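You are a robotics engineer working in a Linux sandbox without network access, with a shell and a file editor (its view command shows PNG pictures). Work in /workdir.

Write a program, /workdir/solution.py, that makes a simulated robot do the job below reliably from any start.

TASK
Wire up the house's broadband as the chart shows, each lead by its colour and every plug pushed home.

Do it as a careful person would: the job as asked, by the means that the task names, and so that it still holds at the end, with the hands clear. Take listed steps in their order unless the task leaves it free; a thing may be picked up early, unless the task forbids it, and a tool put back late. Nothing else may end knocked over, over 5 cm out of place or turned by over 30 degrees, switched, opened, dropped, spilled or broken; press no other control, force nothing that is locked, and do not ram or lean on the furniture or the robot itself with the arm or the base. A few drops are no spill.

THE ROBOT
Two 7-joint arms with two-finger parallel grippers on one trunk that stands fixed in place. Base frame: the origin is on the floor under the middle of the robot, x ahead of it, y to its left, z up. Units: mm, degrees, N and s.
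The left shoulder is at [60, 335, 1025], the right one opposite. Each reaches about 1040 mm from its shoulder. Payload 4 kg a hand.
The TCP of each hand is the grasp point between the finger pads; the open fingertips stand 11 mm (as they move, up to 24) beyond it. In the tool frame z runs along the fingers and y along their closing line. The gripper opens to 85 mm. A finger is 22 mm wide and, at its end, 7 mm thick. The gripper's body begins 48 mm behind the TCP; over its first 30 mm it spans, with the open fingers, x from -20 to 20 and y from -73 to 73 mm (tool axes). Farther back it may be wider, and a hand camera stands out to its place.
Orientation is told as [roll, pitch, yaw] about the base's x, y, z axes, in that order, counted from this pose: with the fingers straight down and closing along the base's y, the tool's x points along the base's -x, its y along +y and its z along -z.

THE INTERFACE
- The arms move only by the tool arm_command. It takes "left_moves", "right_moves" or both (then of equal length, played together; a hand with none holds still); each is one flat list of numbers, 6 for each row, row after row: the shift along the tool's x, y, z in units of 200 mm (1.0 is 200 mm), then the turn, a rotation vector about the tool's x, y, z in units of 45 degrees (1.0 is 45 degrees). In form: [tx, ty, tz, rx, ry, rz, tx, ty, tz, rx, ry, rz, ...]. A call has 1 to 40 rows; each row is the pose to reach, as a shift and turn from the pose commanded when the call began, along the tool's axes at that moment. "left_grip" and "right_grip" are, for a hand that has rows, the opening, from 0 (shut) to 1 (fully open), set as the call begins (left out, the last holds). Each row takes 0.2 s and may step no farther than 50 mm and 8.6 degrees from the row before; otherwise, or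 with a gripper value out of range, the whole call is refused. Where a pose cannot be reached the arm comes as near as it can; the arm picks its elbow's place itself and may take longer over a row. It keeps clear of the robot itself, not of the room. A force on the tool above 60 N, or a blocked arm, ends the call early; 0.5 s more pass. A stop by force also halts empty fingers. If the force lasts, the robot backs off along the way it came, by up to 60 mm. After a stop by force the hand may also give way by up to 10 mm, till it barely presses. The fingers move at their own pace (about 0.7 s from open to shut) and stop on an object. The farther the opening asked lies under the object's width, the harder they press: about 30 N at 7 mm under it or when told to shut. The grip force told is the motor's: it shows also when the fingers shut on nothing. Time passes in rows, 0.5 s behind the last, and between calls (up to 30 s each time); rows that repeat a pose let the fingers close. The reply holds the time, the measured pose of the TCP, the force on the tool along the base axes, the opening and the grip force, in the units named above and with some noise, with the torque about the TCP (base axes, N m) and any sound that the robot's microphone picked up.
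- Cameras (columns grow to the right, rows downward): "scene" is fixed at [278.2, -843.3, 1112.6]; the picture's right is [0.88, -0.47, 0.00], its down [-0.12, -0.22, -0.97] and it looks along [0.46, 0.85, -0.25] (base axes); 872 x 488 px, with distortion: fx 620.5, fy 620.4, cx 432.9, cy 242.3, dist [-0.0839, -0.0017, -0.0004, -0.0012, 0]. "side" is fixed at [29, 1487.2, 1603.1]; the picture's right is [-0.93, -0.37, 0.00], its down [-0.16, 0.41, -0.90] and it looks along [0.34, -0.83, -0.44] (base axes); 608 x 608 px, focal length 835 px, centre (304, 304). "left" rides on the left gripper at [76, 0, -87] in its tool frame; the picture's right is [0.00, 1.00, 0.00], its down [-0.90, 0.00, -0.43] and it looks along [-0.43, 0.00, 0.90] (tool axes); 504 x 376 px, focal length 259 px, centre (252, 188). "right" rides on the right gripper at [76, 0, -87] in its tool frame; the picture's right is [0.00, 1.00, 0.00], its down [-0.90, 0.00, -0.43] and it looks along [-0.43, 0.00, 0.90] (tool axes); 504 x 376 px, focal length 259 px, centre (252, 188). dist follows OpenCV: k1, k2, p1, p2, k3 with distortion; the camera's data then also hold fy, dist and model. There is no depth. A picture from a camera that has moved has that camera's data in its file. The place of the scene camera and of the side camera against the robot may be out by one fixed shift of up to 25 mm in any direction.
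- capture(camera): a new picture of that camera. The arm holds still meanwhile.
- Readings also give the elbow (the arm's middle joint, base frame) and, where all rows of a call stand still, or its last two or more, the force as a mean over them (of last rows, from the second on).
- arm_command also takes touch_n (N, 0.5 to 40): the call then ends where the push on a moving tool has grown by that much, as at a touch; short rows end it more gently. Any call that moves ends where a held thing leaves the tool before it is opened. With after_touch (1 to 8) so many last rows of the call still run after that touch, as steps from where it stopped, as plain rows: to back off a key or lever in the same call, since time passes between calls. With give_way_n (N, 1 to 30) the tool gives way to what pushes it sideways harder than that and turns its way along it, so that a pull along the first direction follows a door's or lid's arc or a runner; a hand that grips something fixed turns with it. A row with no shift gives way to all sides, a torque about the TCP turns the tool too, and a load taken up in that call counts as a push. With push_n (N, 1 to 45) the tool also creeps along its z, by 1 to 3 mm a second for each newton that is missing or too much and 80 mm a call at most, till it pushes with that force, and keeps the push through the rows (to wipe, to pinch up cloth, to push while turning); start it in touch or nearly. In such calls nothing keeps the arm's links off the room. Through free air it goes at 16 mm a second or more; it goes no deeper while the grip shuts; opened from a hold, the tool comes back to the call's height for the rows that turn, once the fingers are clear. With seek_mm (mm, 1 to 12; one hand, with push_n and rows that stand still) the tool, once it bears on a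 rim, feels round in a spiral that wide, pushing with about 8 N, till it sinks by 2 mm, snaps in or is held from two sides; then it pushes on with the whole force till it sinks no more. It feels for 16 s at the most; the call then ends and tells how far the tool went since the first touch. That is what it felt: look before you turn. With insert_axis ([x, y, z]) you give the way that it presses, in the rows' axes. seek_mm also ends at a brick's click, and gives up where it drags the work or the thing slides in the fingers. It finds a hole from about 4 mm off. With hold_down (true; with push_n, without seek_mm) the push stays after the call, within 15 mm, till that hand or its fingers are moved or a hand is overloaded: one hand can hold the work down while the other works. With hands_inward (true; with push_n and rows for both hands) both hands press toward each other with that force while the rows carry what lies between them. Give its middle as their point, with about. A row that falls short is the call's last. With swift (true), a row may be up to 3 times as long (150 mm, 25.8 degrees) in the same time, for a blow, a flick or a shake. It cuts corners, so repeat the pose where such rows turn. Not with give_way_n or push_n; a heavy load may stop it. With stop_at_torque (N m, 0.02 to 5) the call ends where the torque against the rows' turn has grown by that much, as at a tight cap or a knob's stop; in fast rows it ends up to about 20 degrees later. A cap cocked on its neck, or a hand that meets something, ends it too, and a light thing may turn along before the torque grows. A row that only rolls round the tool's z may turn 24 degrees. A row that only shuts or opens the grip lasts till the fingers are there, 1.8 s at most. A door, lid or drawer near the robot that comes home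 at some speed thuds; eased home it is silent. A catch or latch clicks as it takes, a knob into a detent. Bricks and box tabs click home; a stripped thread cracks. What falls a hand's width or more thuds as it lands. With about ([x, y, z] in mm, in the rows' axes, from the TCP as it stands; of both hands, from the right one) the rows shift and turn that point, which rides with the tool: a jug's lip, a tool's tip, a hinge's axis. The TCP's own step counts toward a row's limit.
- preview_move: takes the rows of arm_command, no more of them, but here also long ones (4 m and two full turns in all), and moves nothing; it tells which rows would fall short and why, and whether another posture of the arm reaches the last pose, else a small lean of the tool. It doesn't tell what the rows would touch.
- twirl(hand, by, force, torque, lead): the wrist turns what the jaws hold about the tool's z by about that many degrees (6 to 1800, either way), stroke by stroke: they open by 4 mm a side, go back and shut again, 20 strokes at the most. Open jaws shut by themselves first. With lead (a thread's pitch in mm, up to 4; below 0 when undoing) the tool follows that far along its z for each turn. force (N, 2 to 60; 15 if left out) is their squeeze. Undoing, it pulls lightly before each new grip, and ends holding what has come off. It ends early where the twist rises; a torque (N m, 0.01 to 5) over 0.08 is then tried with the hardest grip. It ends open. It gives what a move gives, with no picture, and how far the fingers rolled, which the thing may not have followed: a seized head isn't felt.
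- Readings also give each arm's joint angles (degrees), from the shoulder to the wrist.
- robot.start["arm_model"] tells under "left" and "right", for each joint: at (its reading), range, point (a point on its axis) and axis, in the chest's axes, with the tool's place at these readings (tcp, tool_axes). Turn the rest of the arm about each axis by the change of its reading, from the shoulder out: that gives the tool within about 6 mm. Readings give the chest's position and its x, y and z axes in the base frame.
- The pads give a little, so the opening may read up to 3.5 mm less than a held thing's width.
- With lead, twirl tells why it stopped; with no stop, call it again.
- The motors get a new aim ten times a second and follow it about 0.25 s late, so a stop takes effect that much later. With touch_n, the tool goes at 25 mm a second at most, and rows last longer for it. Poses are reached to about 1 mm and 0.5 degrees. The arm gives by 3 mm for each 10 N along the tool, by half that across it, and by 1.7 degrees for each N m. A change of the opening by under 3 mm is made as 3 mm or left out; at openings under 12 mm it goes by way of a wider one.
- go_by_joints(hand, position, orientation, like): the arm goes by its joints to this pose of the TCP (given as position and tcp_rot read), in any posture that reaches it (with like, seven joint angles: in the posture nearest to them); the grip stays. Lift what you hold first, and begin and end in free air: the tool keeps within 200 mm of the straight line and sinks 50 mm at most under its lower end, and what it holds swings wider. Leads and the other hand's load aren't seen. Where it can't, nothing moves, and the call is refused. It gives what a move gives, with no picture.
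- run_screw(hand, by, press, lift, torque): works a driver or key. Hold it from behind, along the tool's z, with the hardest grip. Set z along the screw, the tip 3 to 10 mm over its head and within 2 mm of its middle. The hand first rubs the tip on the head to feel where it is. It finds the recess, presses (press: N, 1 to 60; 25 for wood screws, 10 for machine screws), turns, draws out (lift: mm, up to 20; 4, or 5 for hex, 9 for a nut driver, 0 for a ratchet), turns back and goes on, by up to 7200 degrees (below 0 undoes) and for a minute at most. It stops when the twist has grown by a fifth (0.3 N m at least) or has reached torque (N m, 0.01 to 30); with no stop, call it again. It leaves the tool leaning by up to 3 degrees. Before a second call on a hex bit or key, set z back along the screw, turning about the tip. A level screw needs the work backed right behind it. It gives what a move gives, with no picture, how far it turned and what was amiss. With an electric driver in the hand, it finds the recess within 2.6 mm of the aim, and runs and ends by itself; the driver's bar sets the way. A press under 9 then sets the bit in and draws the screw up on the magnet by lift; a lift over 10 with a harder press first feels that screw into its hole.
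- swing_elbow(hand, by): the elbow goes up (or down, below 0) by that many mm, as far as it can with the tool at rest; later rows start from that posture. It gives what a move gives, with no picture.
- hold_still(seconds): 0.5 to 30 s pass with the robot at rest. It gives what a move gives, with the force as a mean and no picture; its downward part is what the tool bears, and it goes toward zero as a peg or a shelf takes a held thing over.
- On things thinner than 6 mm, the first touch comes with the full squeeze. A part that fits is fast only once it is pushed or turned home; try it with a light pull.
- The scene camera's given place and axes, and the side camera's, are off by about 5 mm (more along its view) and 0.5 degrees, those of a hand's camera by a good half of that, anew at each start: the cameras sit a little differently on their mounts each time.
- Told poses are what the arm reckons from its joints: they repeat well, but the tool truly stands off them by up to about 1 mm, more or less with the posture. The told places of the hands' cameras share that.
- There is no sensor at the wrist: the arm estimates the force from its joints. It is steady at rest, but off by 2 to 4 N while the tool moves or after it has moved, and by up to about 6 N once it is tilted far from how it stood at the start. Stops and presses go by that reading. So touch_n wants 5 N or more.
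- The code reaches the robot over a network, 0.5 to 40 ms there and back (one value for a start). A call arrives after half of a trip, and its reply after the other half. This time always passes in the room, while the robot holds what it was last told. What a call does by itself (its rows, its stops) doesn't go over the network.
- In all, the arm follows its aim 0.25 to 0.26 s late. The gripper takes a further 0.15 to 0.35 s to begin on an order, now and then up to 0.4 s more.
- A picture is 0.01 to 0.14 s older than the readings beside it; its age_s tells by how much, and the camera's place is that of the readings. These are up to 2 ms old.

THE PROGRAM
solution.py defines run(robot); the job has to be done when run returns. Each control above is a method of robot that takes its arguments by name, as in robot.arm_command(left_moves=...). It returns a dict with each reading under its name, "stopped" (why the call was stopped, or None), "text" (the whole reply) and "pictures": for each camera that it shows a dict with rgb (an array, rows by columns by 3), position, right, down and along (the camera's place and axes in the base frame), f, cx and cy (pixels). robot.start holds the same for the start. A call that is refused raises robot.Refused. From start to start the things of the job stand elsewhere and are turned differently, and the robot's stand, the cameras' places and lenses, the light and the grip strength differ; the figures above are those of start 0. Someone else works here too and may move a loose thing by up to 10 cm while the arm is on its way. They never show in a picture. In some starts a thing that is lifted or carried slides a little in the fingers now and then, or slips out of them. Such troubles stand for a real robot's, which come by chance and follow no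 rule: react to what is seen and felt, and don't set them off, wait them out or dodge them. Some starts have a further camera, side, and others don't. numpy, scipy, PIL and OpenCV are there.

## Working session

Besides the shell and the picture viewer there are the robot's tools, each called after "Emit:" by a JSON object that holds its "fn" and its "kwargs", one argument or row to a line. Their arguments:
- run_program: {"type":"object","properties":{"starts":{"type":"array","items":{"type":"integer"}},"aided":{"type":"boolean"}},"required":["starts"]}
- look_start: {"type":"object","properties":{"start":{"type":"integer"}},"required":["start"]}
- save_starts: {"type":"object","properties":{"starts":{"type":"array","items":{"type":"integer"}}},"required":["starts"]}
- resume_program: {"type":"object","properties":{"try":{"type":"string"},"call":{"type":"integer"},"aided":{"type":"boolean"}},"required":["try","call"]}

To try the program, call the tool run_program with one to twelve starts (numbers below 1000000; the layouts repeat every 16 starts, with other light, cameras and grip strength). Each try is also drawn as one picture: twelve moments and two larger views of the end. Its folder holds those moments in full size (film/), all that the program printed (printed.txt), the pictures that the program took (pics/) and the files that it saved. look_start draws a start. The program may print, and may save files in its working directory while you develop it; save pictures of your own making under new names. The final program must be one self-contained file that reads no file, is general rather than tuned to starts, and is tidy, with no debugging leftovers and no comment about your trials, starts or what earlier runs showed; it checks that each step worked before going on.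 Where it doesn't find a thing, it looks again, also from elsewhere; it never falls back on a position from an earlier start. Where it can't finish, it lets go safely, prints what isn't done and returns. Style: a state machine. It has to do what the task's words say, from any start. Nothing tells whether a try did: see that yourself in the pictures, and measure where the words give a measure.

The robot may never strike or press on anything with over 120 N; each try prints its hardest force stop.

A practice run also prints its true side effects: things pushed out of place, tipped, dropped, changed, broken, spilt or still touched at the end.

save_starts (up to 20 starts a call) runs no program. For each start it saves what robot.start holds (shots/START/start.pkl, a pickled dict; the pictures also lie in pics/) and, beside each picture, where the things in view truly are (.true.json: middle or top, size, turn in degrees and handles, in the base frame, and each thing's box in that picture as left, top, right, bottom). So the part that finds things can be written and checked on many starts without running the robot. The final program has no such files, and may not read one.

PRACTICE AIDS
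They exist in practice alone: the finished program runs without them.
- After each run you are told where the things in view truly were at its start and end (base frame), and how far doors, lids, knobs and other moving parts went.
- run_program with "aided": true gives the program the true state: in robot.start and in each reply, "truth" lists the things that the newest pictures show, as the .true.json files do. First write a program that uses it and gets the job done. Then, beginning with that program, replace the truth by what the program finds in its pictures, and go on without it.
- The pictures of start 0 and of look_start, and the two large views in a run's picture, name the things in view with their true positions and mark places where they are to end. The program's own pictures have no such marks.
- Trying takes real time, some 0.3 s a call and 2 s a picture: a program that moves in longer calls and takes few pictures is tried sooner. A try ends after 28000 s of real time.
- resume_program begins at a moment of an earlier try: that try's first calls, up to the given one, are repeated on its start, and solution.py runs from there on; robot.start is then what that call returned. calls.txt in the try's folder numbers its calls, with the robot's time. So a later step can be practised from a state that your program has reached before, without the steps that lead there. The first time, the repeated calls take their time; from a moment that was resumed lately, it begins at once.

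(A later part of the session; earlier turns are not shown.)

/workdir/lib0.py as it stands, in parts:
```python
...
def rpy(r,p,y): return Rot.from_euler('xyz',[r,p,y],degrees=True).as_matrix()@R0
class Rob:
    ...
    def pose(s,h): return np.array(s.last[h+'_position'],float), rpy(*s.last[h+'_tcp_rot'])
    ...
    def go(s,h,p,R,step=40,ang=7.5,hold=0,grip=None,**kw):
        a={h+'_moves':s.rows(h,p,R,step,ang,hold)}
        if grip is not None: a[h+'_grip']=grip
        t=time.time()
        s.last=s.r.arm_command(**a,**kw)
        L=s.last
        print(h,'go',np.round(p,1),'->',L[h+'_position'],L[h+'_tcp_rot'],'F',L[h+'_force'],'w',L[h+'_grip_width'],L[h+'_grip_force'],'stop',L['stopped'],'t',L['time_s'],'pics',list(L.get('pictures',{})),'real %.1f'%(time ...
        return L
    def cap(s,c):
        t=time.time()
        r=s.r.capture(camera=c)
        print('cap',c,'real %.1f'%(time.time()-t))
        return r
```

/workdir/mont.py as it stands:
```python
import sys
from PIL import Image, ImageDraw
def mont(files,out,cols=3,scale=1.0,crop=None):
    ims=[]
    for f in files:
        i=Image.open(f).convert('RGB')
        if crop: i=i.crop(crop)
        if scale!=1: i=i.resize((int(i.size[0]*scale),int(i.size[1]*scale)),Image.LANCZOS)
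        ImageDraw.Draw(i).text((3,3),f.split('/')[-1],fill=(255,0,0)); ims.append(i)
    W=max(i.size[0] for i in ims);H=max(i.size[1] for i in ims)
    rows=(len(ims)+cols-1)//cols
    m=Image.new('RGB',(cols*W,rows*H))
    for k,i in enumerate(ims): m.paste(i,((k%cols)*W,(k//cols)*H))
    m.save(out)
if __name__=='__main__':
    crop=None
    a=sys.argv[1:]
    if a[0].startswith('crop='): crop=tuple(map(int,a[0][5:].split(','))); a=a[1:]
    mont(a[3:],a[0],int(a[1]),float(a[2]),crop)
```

View /workdir/view/a.png

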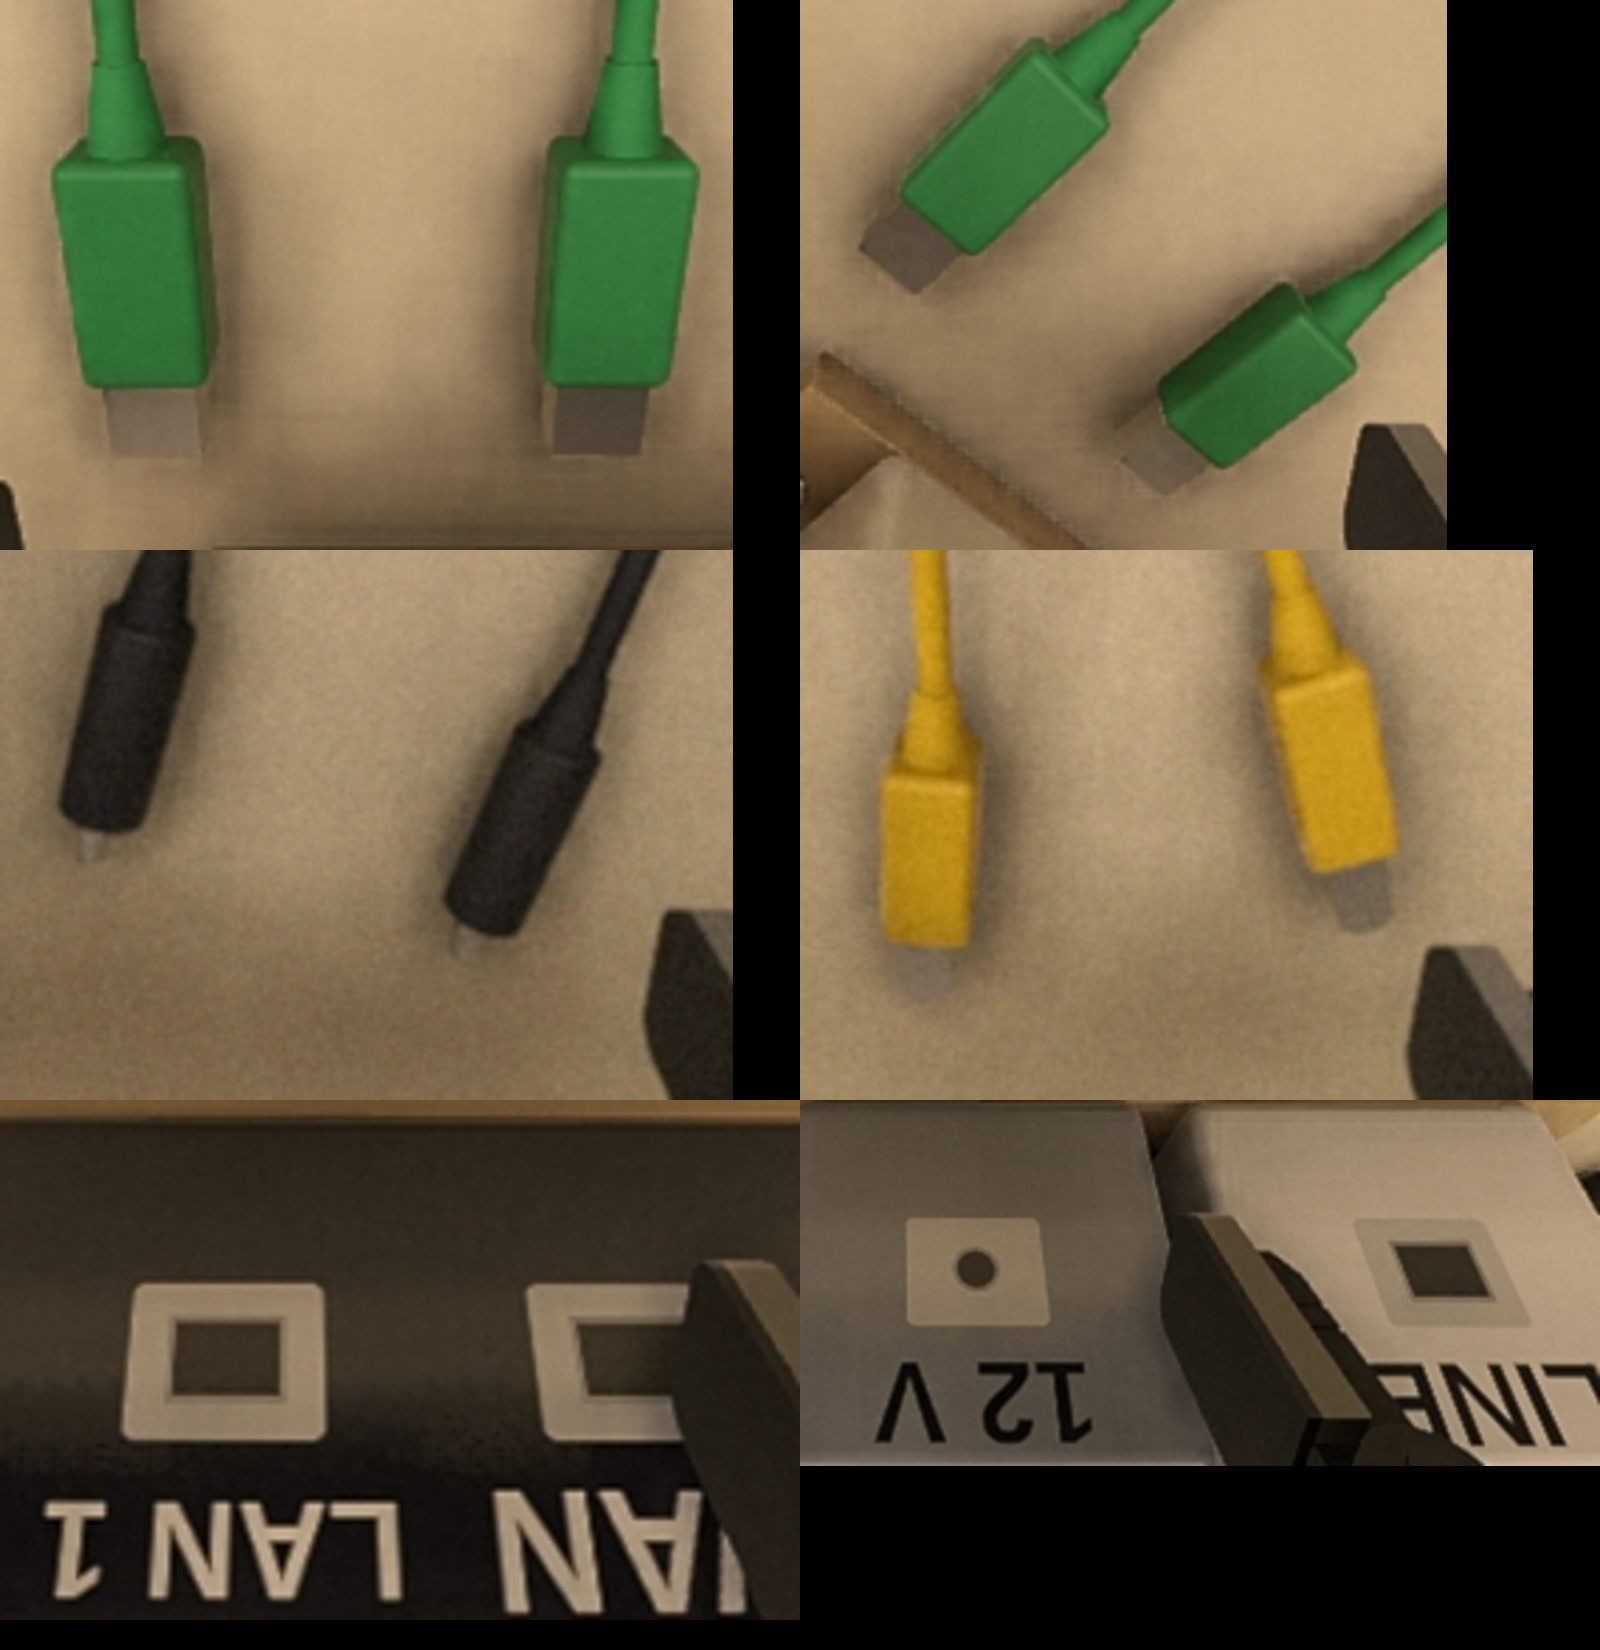

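```bash
cd /workdir; cat > vis.py <<'EOF'
import numpy as np, json, cv2
from PIL import Image
def load(p):
    p=p.replace('.png','')
    c=json.load(open(p+'.json')); c={k:(np.array(v) if isinstance(v,list) else v) for k,v in c.items()}
    c['rgb']=np.array(Image.open(p+'.png').convert('RGB')); return c
def proj(c,P):
    d=np.asarray(P,float)-c['position']; z=d@c['along']
    return np.stack([c['cx']+c['f']*(d@c['right'])/z, c['cy']+c['f']*(d@c['down'])/z],-1)
def ray(c,u,v):
    d=c['along']+c['right']*(u-c['cx'])/c['f']+c['down']*(v-c['cy'])/c['f']; return d/np.linalg.norm(d)
def tri(obs):
    A=np.zeros((3,3));b=np.zeros(3)
    for c,u,v in obs:
        d=ray(c,u,v);M=np.eye(3)-np.outer(d,d);A+=M;b+=M@c['position']
    P=np.linalg.solve(A,b); return P,[np.round(proj(c,P)-[u,v],1) for c,u,v in obs]
def rect(c,o,eu,ev,nu,nv,res):
    U,V=np.meshgrid(np.arange(nu)*res,np.arange(nv)*res)
    P=np.array(o,float)+U[...,None]*np.array(eu,float)+V[...,None]*np.array(ev,float)
    q=(proj(c,P)-0.5).astype(np.float32)
    return cv2.remap(c['rgb'],q[...,0],q[...,1],cv2.INTER_CUBIC)
EOF
python3 - <<'EOF'
from vis import *
d='runs/002_start0/pics/'
C={n:load(d+n+'_right') for n in '002 004 007 009 011 014 016 021'.split()}
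def o(n,x,y,k): return (C[n],(x-(k%3)*604)/1.2,(y-(k//3)*451)/1.2)
print('LAN1',tri([o('007',1491,318,2),o('014',1457,730,5),o('002',384,248,0),o('004',1104,325,1)]))
print('12Vr',tri([o('007',1737,318,2),o('014',1640,728,5),o('002',497,247,0),o('009',285,767,3)]))
print('12Vp',tri([o('011',942,763,4),o('014',1776,727,5),o('002',580,247,0)]))
print('DOWN',tri([o('004',835,327,1),o('002',242,249,0),o('016',554,1266,6),o('014',1228,731,5)]))
print('UP',tri([o('004',678,328,1),o('002',161,249,0),o('016',377,1266,6),o('021',1606,1306,8)]))
print('LAN2',tri([o('004',995,326,1),o('002',327,249,0),o('014',1366,730,5)]))
print('WAN',tri([o('002',441,248,0),o('014',1551,729,5),o('011',645,763,4)]))
EOF
```

```text
LAN1 (array([679.88563258, -27.53521922, 794.53457376]), [array([0.8, 0.7]), array([ 1.4, -1.8]), array([ 0.2, -0.4]), array([-3.1,  1.6])])
12Vr (array([679.60276431,  72.64335666, 794.19807105]), [array([-5.2,  0.6]), array([ 2.4, -2. ]), array([ 0.1, -0.1]), array([0.7, 0.8])])
12Vp (array([679.87425074, 144.80752812, 794.75432206]), [array([0.9, 1.3]), array([ 0. , -1.2]), array([-0.8,  0.3])])
DOWN (array([ 679.83107422, -152.90585195,  795.40408221]), [array([1.4, 2.1]), array([ 0.9, -0.6]), array([-3.9, -0.6]), array([-1.4, -0.4])])
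UP (array([ 678.61323955, -225.34627565,  796.22139635]), [array([2.5, 2.4]), array([-0.1, -1.1]), array([-1.2, -0.9]), array([-1.4,  0. ])])
LAN2 (array([681.18628474, -77.97587248, 793.9368111 ]), [array([-1.1,  0.6]), array([ 0.3, -0.3]), array([ 0.6, -0.1])])
WAN (array([679.23903128,  21.91815539, 795.875657  ]), [array([-0.3, -0.3]), array([-0.8, -1.2]), array([1.9, 2.1])])
```

```bash
cd /workdir; python3 - <<'EOF'
from vis import *
d='runs/002_start0/pics/'
C={n:load(d+n+'_right') for n in '002 004 007 009 011 014 016 021'.split()}
rows=[]
for n in '004 007 009 011 014'.split():
    im=rect(C[n],[680,270,845],[0,-1,0],[0,0,-1],1680,330,1/3).copy()
    for y in range(260,-290,-20):
        x=int((270-y)*3); cv2.line(im,(x,0),(x,8),(255,0,0),1); cv2.putText(im,str(y),(x-12,20),0,0.35,(255,0,0))
    for z in range(840,735,-10):
        v=int((845-z)*3); cv2.line(im,(0,v),(8,v),(255,0,0),1); cv2.putText(im,str(z),(10,v+4),0,0.35,(255,0,0))
    rows.append(im)
Image.fromarray(np.vstack(rows)).save('view/a.png')
EOF
```

```text
(no output)
```

View /workdir/view/a.png

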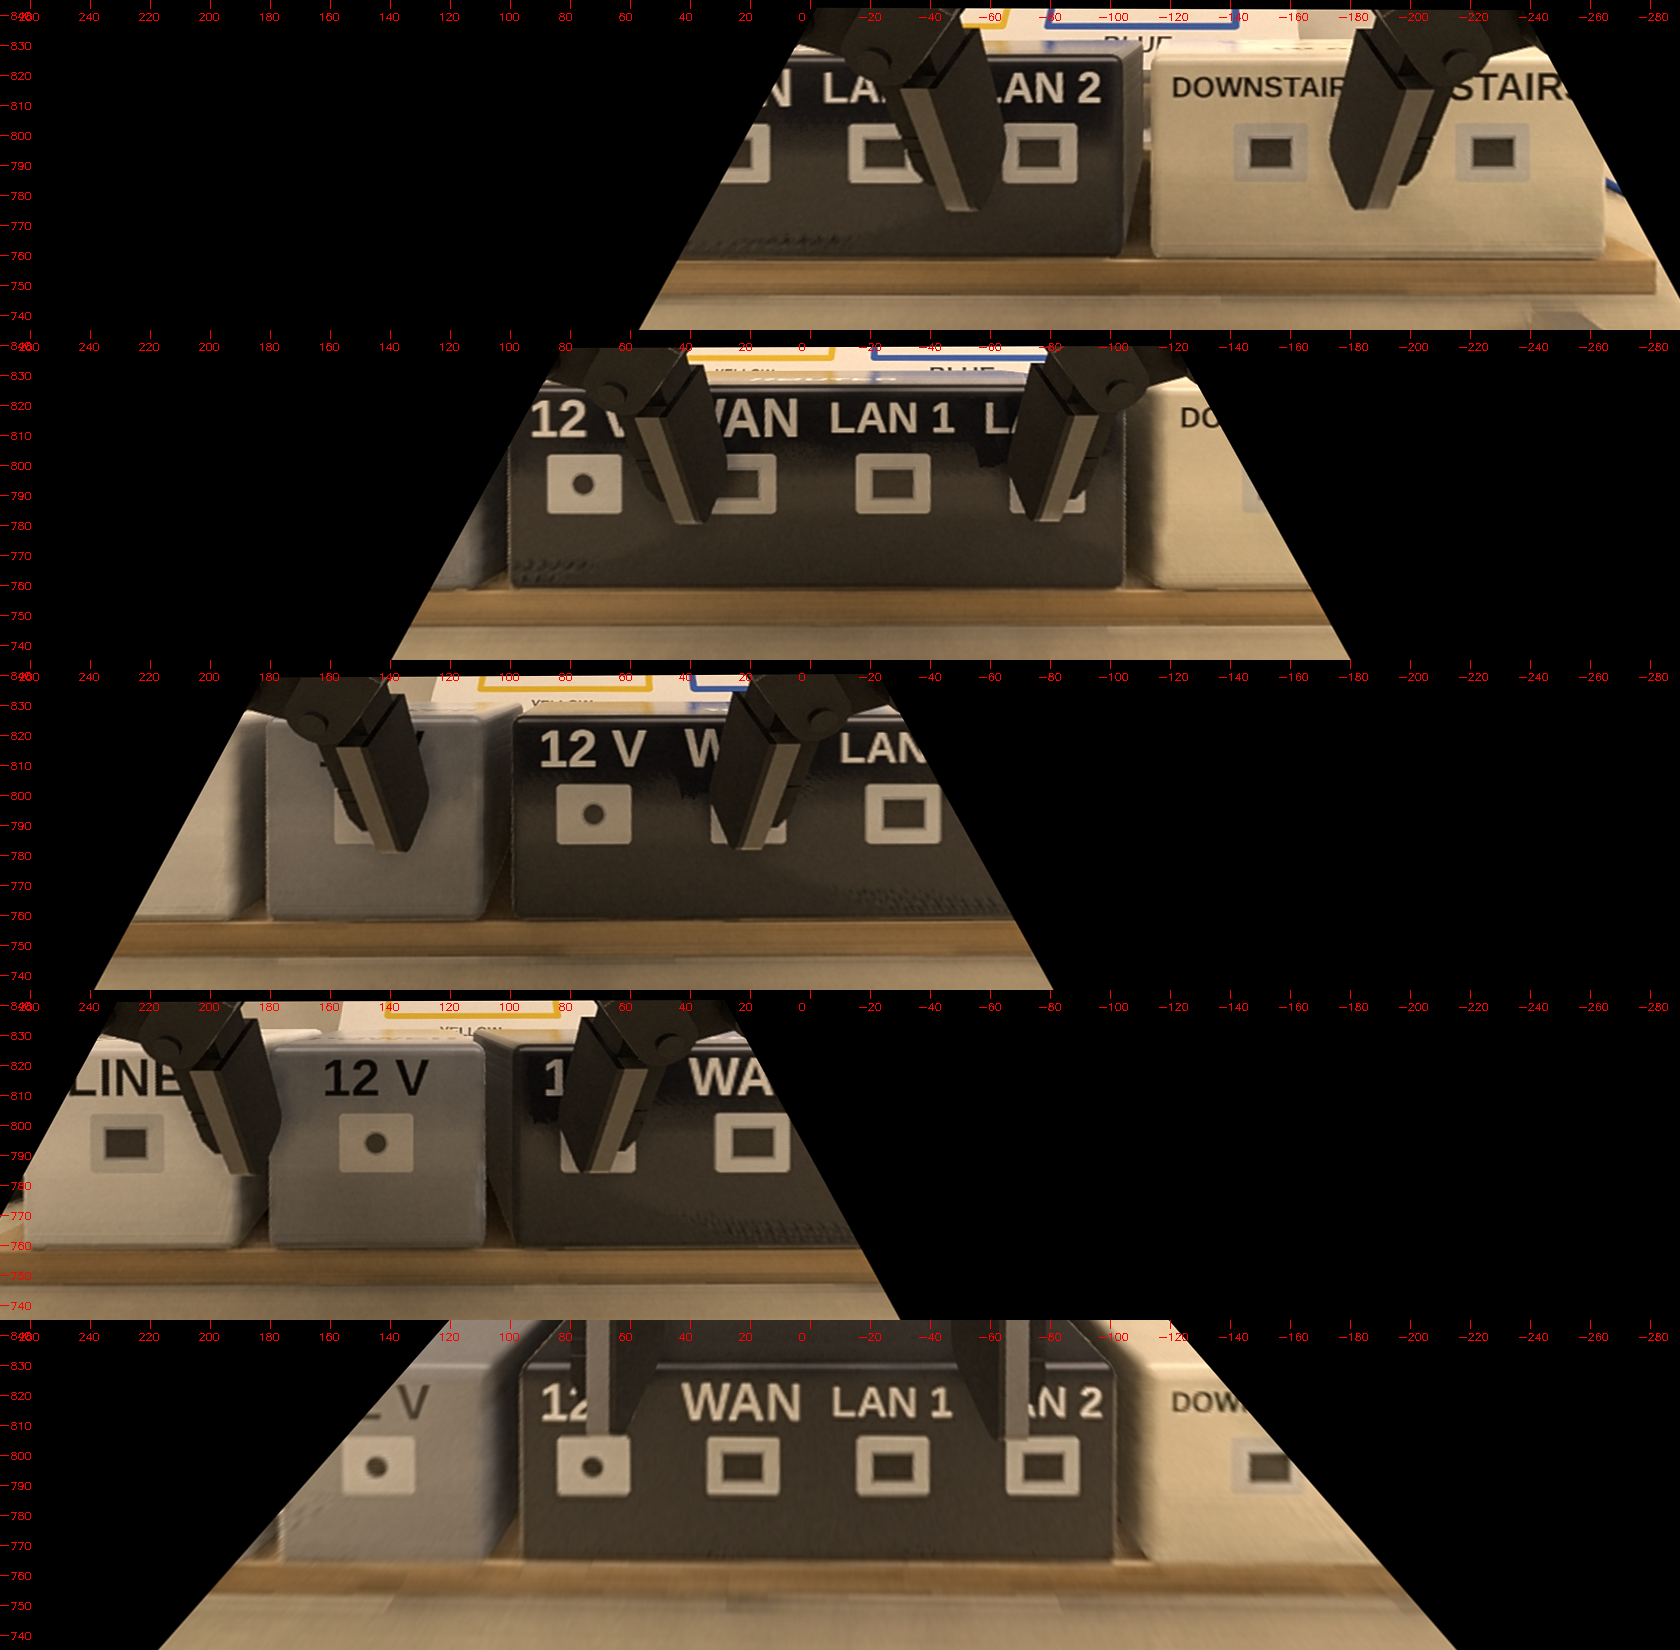

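```bash
cd /workdir; cat > ba0.py <<'EOF'
from vis import *
from scipy.optimize import least_squares
from scipy.spatial.transform import Rotation as Rot
d='runs/002_start0/pics/'
C={n:load(d+n+'_right') for n in '002 004 007 009 011 014 016 018 021'.split()}
Y=dict(LINE=228,P=145,R=72,WAN=22,L1=-28,L2=-78,DN=-153,UP=-226)
vis={'002':'P R WAN L1 L2 DN UP','004':'L2 DN UP','007':'R L1','009':'R L1','011':'LINE P WAN','014':'P R WAN L1 L2 DN','016':'UP DN','021':'UP','018':'UP'}
obs=[]
res=0.2
for n,ks in vis.items():
    for k in ks.split():
        c=C[n]; y,z=Y[k],795.
        g=rect(c,[680,y+20,z+20],[0,-1,0],[0,0,-1],201,201,res).astype(np.float32).mean(2)
        u,v=np.meshgrid(np.arange(-55,56)*res,np.arange(-44,45)*res)
        T=((u*u+v*v)>3.6**2) if k in 'PR' else ((abs(u)>7)|(abs(v)>5))
        T=cv2.GaussianBlur(T.astype(np.float32),(0,0),3)
        m=cv2.matchTemplate(g,T,cv2.TM_CCOEFF_NORMED); _,s,_,l=cv2.minMaxLoc(m)
        P=[680,y+20-(l[0]+55)*res,z+20-(l[1]+44)*res]
        obs.append((n,k,proj(c,P))); print(n,k,round(s,2),np.round(P,1))
K=list(Y)
def cam(c,p):
    M=np.stack([c['right'],c['down'],c['along']],1); M2=M@Rot.from_rotvec(p[3:6],degrees=True).as_matrix()
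    return dict(c,position=c['position']+M@p[:3],right=M2[:,0],down=M2[:,1],along=M2[:,2],f=c['f']*(1+p[6]/100))
for sf in (1e-3,5):
    def f(p):
        x0,z0,sl=p[7:10]; r=[]
        for n,k,q in obs:
            y=p[10+K.index(k)]; r+=list(proj(cam(C[n],p),[x0+sl*y/100,y,z0])-q)
        return np.r_[np.array(r)/0.5,p[:2]/3,p[2]/6,p[3:6]/0.3,p[6]/sf]
    s=least_squares(f,np.r_[np.zeros(7),680,795,0,[Y[k] for k in K]])
    sd=np.sqrt(np.diag(np.linalg.inv(s.jac.T@s.jac)))
    print(np.round(s.x,2),'\n',np.round(sd,2),np.std(s.fun[:-7])*.5); print(np.round(np.diff(s.x[10:]),2))
EOF
python3 ba0.py
```

```text
002 P 0.96 [680.  143.8 797.4]
002 R 0.93 [680.   72.  797.4]
002 WAN 0.96 [680.   22.2 797.4]
002 L1 0.95 [680.  -27.6 797.4]
002 L2 0.95 [680.  -77.6 797.4]
002 DN 0.97 [ 680.  -152.4  797. ]
002 UP 0.96 [ 680.  -224.4  797. ]
004 L2 0.97 [680.  -76.4 794.2]
004 DN 0.97 [ 680.  -153.4  794.2]
004 UP 0.99 [ 680.  -227.6  794.4]
007 R 0.99 [680.   75.8 793.8]
007 L1 0.98 [680.  -27.6 793.8]
009 R 0.99 [680.   72.2 793.6]
009 L1 0.99 [680.  -31.2 793.8]
011 LINE 0.99 [680.  228.2 794. ]
011 P 0.99 [680.  144.8 794. ]
011 WAN 0.99 [680.   19.  794.2]
014 P 0.98 [680.  144.6 796.2]
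014 R 0.98 [680.   72.6 796.2]
014 WAN 0.97 [680.   22.6 796.2]
014 L1 0.97 [680.  -27.4 796.2]
014 L2 0.97 [680.  -77.6 796. ]
014 DN 0.48 [ 680.  -152.2  795.4]
016 UP 0.96 [ 680.  -224.8  795.6]
016 DN 0.98 [ 680.  -152.4  795.6]
021 UP 0.83 [ 680.  -224.2  795.4]
018 UP 0.98 [ 680.  -223.4  795. ]
[-1.7000e-01 -3.4800e+00  6.3200e+00  3.5000e-01 -9.0000e-02  3.0000e-02
  0.0000e+00  6.7878e+02  7.8807e+02  7.0000e-02  2.2460e+02  1.4408e+02
  7.2160e+01  2.2040e+01 -2.7910e+01 -7.8080e+01 -1.5294e+02 -2.2510e+02] 
 [0.52 0.51 0.38 0.09 0.05 0.05 0.   0.29 0.46 0.09 0.6  0.54 0.51 0.53
 0.51 0.52 0.51 0.5 ] 0.31280886829404325
[-80.52 -71.92 -50.12 -49.95 -50.17 -74.86 -72.16]
[-2.3000e-01 -3.6600e+00  5.9300e+00  3.3000e-01 -6.0000e-02  1.0000e-02
  2.9000e-01  6.7871e+02  7.8798e+02  4.0000e-02  2.2464e+02  1.4408e+02
  7.2180e+01  2.2060e+01 -2.7890e+01 -7.8030e+01 -1.5284e+02 -2.2504e+02] 
 [0.53 0.56 0.63 0.1  0.07 0.05 0.39 0.31 0.47 0.09 0.6  0.54 0.52 0.53
 0.51 0.52 0.53 0.5 ] 0.31035393520567806
[-80.56 -71.9  -50.12 -49.95 -50.15 -74.8  -72.2 ]
```

```bash
cd /workdir
python3 - <<'EOF'
from vis import *
from scipy.spatial.transform import Rotation as Rot
d='runs/002_start0/pics/'
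def cam(c,p=np.array([-.17,-3.48,6.32,.35,-.09,.03])):
    M=np.stack([c['right'],c['down'],c['along']],1); M2=M@Rot.from_rotvec(p[3:6],degrees=True).as_matrix()
    return dict(c,position=c['position']+M@p[:3],right=M2[:,0],down=M2[:,1],along=M2[:,2])
def grid(c,x1,y1,z,nx,ny,res,st=10):
    im=rect(c,[x1,y1,z],[0,-1,0],[-1,0,0],ny,nx,res).copy()
    for y in np.arange(y1,y1-ny*res,-st):
        u=int((y1-y)/res); cv2.line(im,(u,0),(u,nx),(255,0,0),1); cv2.putText(im,str(int(y)),(u+2,12),0,0.4,(255,0,0))
    for x in np.arange(x1,x1-nx*res,-st):
        v=int((x1-x)/res); cv2.line(im,(0,v),(ny,v),(255,0,0),1); cv2.putText(im,str(int(x)),(2,v-2),0,0.4,(255,0,0))
    return im
c=cam(load(d+'021_right'))
a=grid(c,680,-210,753,720,720,1/8); b=grid(c,680,-210,750.5,720,720,1/8)
c2=cam(load(d+'002_right'))
e=grid(c2,820,80,822,500,720,1/2,20); f=grid(c2,720,80,740,500,720,1/2,20)
Image.fromarray(np.vstack([np.hstack([a,b]),np.hstack([e,f])])).save('view/a.png')
EOF
```

```text
(no output)
```

View /workdir/view/a.png

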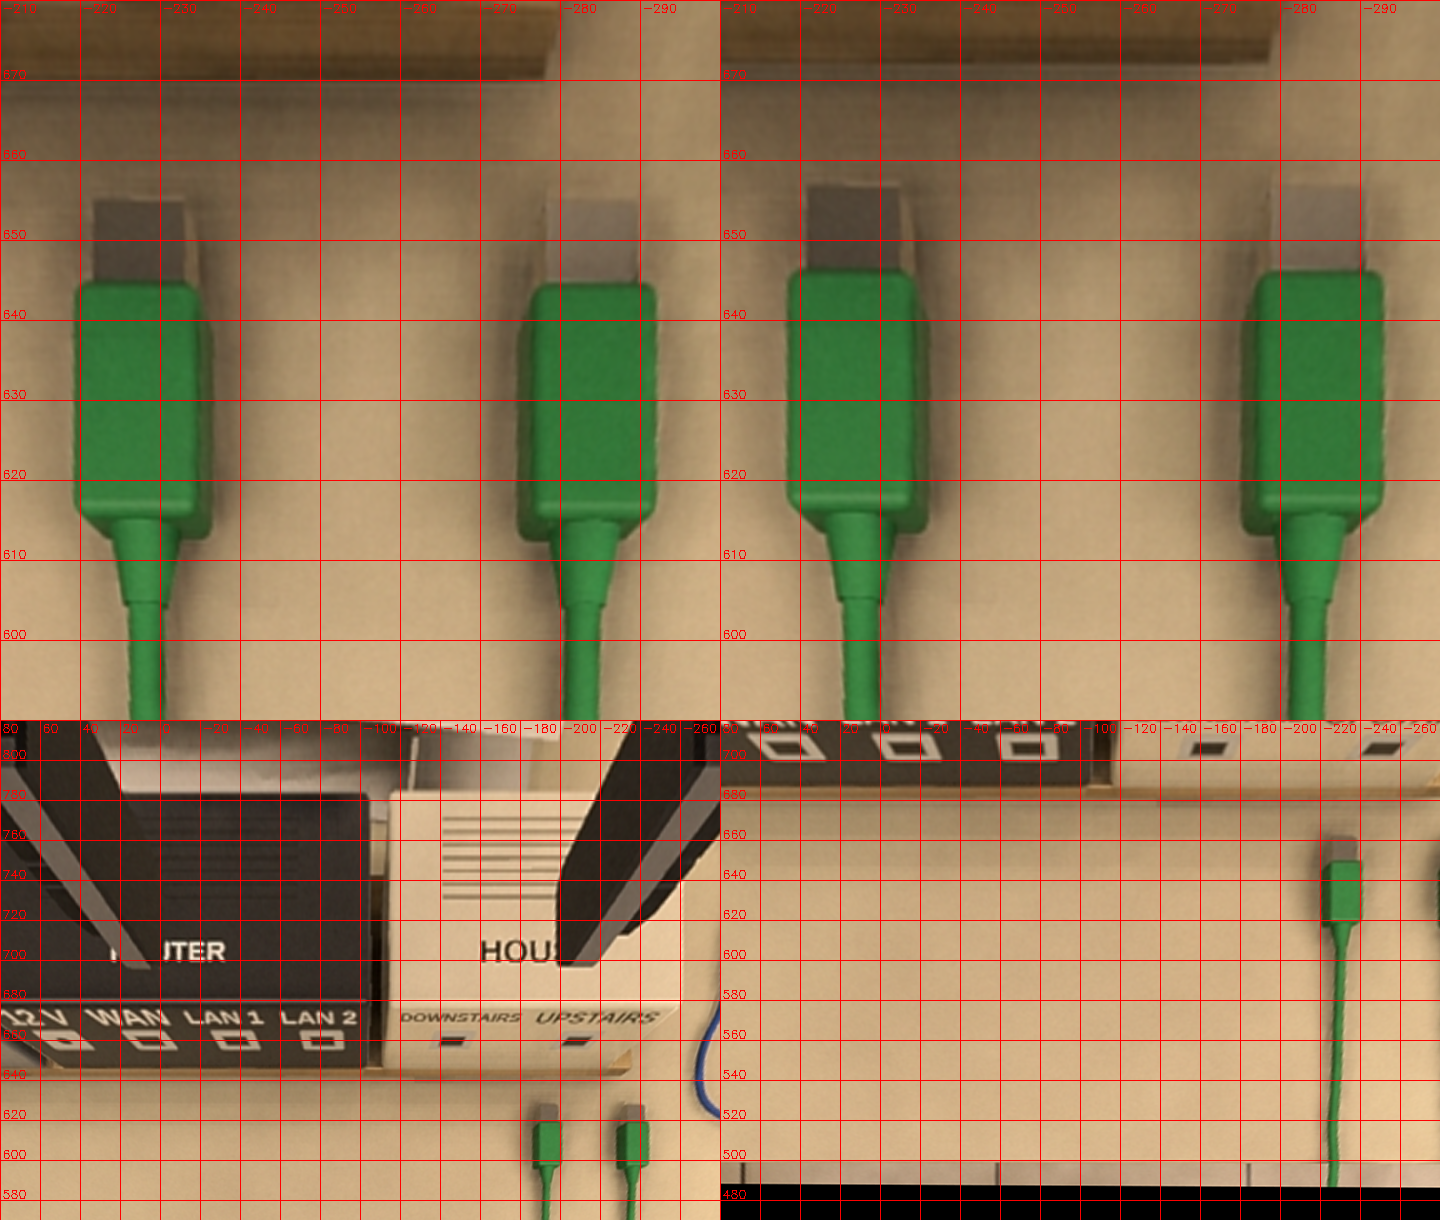

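```bash
cd /workdir
cat lib0.py > solution.py; cat >> solution.py <<'EOF'
def run(robot):
    b=Rob(robot)
    h='right'
    R=rpy(0,-10,0); z=R[:,2]
    G=np.array([630,-226,746.5]); T=G-z*20
    b.go(h,T+[0,0,80],R,grip=0.45); b.cap(h)
    b.go(h,T,R,step=20); b.cap(h)
    L=b.go(h,T,R,grip=0.0,hold=4); b.cap(h); print(L['text'])
    b.go(h,T+[0,0,42],R,step=15); b.cap(h); b.cap('scene')
    S=np.array([678.8,-78,788.])
    T2=S+[-28-6,0,0]-z*20
    b.go(h,T2+[-10,0,0],R,step=15); b.cap(h); r=b.cap('scene'); print(r['truth'])
    b.go(h,T2,R,step=15); b.cap(h)
    ax=list(R.T@[1,0,0])
    L=b.go(h,T2+[24,0,0],R,step=2,touch_n=8); print(L['text']); b.cap(h)
    b.last=robot.arm_command(right_moves=[0]*6*3,push_n=25,seek_mm=4,insert_axis=ax); print(b.last['text']); b.cap(h)
    r=b.cap('scene'); print(r['truth'])
    p,_=b.pose(h)
    b.go(h,p,R,grip=0.4,hold=3); b.cap(h)
    b.go(h,p+[-20,0,100],R); b.cap(h); r=b.cap('scene'); print(r['truth'])
EOF
```

```text
(no output)
```

Emit:
{"fn": "run_program", "kwargs": {
  "starts": [0],
  "aided": true
}}

```text
start 0: the program ran to its end; ended at 17 s after 24 calls; force stops 0; side effects: none; picture: runs/003_start0/film.png
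truly, at the start (base frame, mm): yellow lead middle [571.0, 457.0, 760.0]; yellow plug middle [680.0, 505.0, 748.0], turned -157.0 degrees; yellow plug middle [694.0, 447.0, 749.0], turned -5.0 degrees; black lead middle [643.0, 387.0, 743.0]; black plug middle [765.0, 380.0, 746.0], turned -106.0 degrees; black plug middle [747.0, 325.0, 746.0], turned -107.0 degrees; blue lead middle [729.0, -376.0, 743.0]; blue plug middle [853.0, -372.0, 746.0], turned -102.0 degrees; blue plug middle [841.0, -429.0, 746.0], turned -102.0 degrees; green lead middle [513.0, -255.0, 742.0]; green plug middle [633.0, -226.0, 746.0], turned -90.0 degrees; green plug middle [633.0, -284.0, 746.0], turned -90.0 degrees
truly, at the end (base frame, mm): yellow lead middle [571.0, 457.0, 760.0]; yellow plug middle [680.0, 505.0, 748.0], turned -157.0 degrees; yellow plug middle [694.0, 447.0, 749.0], turned -5.0 degrees; black lead middle [643.0, 387.0, 743.0]; black plug middle [765.0, 380.0, 746.0], turned -106.0 degrees; black plug middle [747.0, 325.0, 746.0], turned -107.0 degrees; blue lead middle [729.0, -376.0, 743.0]; blue plug middle [853.0, -372.0, 746.0], turned -102.0 degrees; blue plug middle [841.0, -429.0, 746.0], turned -102.0 degrees; green lead middle [542.0, -150.0, 753.0]; green plug middle [663.0, -77.0, 788.0], turned -90.0 degrees; green plug middle [634.0, -276.0, 746.0], turned -127.0 degrees; wiring chart middle [964.0, -13.0, 898.0], turned -96.0 degrees
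': [740.0, 753.0]}, {'name': 'wiring chart', 'centre': [964.0, -13.0, 898.0], 'size': [420.0, 193.0, 315.0], 'yaw': -96.0, 'tilt': 0, 'foot_top_z': [740.0, 1055.0]}]
right go [657.4 -77.5 810.1] -> [657.9, -77.2, 809.8] [0.1, -9.7, 0.1] F [1.6, -0.5, -0.8] w 34.1 0.0 stop None t 16.0 pics [] real 3.7
cap right real 0.5
right go [637.4 -77.5 910.1] -> [637.1, -77.9, 910.4] [-0.1, -10.3, 0.2] F [1.9, 0.3, -1.3] w 34.1 0.1 stop None t 17.2 pics [] real 2.1
cap right real 0.5
cap scene real 1.0
[{'name': 'yellow lead', 'centre': [571.0, 457.0, 760.0], 'corners': [[486.0, 445.0, 766.0], [670.0, 449.0, 752.0], [657.0, 497.0, 748.0], [486.0, 445.0, 766.0]], 'top_z': 792.0}, {'name': 'yellow plug', 'centre': [680.0, 505.0, 748.0], 'size': [16.0, 13.0, 53.0], 'yaw': -157.0, 'tilt': 90, 'foot_top_z': [740.0, 756.0]}, {'name': 'yellow plug', 'centre': [694.0, 447.0, 749.0], 'size': [16.0, 13.0, 53.0], 'yaw': -5.0, 'tilt': 84, 'foot_top_z': [739.0, 760.0]}, {'name': 'black lead', 'centre': [643.0, 387.0, 743.0], 'corners': [[726.0, 331.0, 746.0], [743.0, 386.0, 746.0], [572.0, 424.0, 742.0], [562.0, 393.0, 742.0]], 'top_z': 746.0}, {'name': 'black plug', 'centre': [765.0, 380.0, 746.0], 'size': [13.0, 13.0, 50.0], 'yaw': -106.0, 'tilt': 90, 'foot_top_z': [740.0, 753.0]}, {'name': 'black plug', 'centre': [747.0, 325.0, 746.0], 'size': [13.0, 13.0, 50.0], 'yaw': -107.0, 'tilt': 90, 'foot_top_z': [740.0, 753.0]}, {'name': 'blue lead', 'centre': [729.0, -376.0, 743.0], 'corners': [[817.0, -424.0, 746.0], [829.0, -367.0, 746.0], [666.0, -335.0, 742.0], [656.0, -387.0, 742.0]], 'top_z': 746.0}, {'name': 'blue plug', 'centre': [853.0, -372.0, 746.0], 'size': [16.0, 13.0, 53.0], 'yaw': -102.0, 'tilt': 90, 'foot_top_z': [740.0, 753.0]}, {'name': 'blue plug', 'centre': [841.0, -429.0, 746.0],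 'size': [16.0, 13.0, 53.0], 'yaw': -102.0, 'tilt': 90, 'foot_top_z': [740.0, 753.0]}, {'name': 'green lead', 'centre': [542.0, -150.0, 753.0], 'corners': [[615.0, -261.0, 747.0], [638.0, -77.0, 788.0], [489.0, -111.0, 745.0], [477.0, -167.0, 740.0]], 'top_z': 788.0}, {'name': 'green plug', 'centre': [663.0, -77.0, 788.0], 'size': [16.0, 13.0, 53.0], 'yaw': -90.0, 'tilt': 90, 'foot_top_z': [781.0, 795.0]}, {'name': 'green plug', 'centre': [634.0, -276.0, 746.0], 'size': [16.0, 13.0, 53.0], 'yaw': -127.0, 'tilt': 90, 'foot_top_z': [740.0, 753.0]}, {'name': 'wiring chart', 'centre': [964.0, -13.0, 898.0], 'size': [420.0, 193.0, 315.0], 'yaw': -96.0, 'tilt': 0, 'foot_top_z': [740.0, 1055.0]}]
```

```bash
cd /workdir; grep -v "^\[{\|^left_\|^chest\|^cap\|elbow" runs/003_start0/printed.txt | cut -c1-400; python3 mont.py view/a.png 4 0.85 $(ls runs/003_start0/pics/*right.png | grep -v 000_);  python3 mont.py view/b.png 2 1 $(ls runs/003_start0/pics/*scene.png | grep -v 000_)
```

```text
right go [ 626.5 -226.   846.2] -> [626.1, -225.0, 845.0] [0.1, -10.0, -0.1] F [1.9, 0.1, -2.2] w 37.9 0.1 stop None t 2.5 pics [] real 3.6
right go [ 626.5 -226.   766.2] -> [626.4, -226.3, 766.9] [0.0, -9.9, 0.0] F [2.1, -0.6, -1.2] w 37.9 0.0 stop None t 4.0 pics [] real 2.3
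right go [ 626.5 -226.   766.2] -> [626.5, -226.5, 767.1] [0.0, -9.9, 0.0] F [2.2, -0.7, -1.0] w 16.1 29.4 stop None t 5.5 pics [] real 4.0
time_s: 5.5
right_position: [626.5, -226.5, 767.1]
right_tcp_rot: [0.0, -9.9, 0.0]
right_force: [2.2, -0.7, -1.0]
right_mean force: [2.12, -0.64, -1.08]
right_moment: [0.17, 0.15, -0.07]
right_grip_width: 16.1
right_grip_force: 29.4
right_joint angles: [-13.2, 57.6, -44.5, 88.8, 57.0, 47.4, 126.7]
right joints allow a turn about the tool's z of: [360.0, -50.0]
right go [ 626.5 -226.   808.2] -> [626.9, -226.1, 807.7] [0.0, -9.9, 0.0] F [1.3, 0.0, -0.8] w 16.1 29.9 stop None t 6.6 pics [] real 4.2
right go [631.3 -78.  807.7] -> [631.4, -77.7, 807.6] [-0.3, -10.3, 0.1] F [1.1, -0.3, -1.4] w 16.1 30.2 stop None t 9.2 pics [] real 11.3
right go [641.3 -78.  807.7] -> [640.8, -78.3, 807.5] [0.1, -9.8, 0.0] F [0.5, 0.7, -2.7] w 16.1 29.7 stop None t 9.9 pics [] real 3.5
right go [665.3 -78.  807.7] -> [648.7, -77.5, 808.2] [0.1, -10.1, 0.0] F [2.0, -0.3, 0.9] w 16.1 29.8 stop stopped in row 5 (right hand): the force on the tool changed by as much as was asked; the commanded pose now lies on the row's line, as far along as the tool got t 11.6 pics [] real 7.1
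time_s: 11.6
right_position: [648.7, -77.5, 808.2]
right_tcp_rot: [0.1, -10.1, 0.0]
right_force: [2.0, -0.3, 0.9]
right_moment: [0.06, -0.15, -0.13]
right_grip_width: 16.1
right_grip_force: 29.8
right_joint angles: [4.7, 59.9, -45.0, 71.0, 51.4, 59.5, 123.9]
right joints allow a turn about the tool's z of: [360.0, -60.0]
stopped in row 5 (right hand): the force on the tool changed by as much as was asked; the commanded pose now lies on the row's line, as far along as the tool got
time_s: 14.7
right_position: [657.4, -77.5, 810.1]
right_tcp_rot: [-0.6, -5.4, -0.3]
right_force: [2.1, -0.3, -2.0]
right_mean force: [-9.88, -2.46, 3.05]
right_moment: [0.11, -0.06, -0.14]
right_grip_width: 16.1
right_grip_force: 30.3
right_joint angles: [5.8, 63.3, -46.0, 61.6, 47.7, 67.5, 130.0]
right joints allow a turn about the tool's z of: [360.0, -50.0]
the right tool went since the first touch: [6.8, 0.4, 1.6]
stopped in row 3 (right hand): it sank and bears again, or is held from two sides; the commanded pose is now the measured one
right go [657.4 -77.5 810.1] -> [657.9, -77.2, 809.8] [0.1, -9.7, 0.1] F [1.6, -0.5, -0.8] w 34.1 0.0 stop None t 16.0 pics [] real 3.7
right go [637.4 -77.5 910.1] -> [637.1, -77.9, 910.4] [-0.1, -10.3, 0.2] F [1.9, 0.3, -1.3] w 34.1 0.1 stop None t 17.2 pics [] real 2.1
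```

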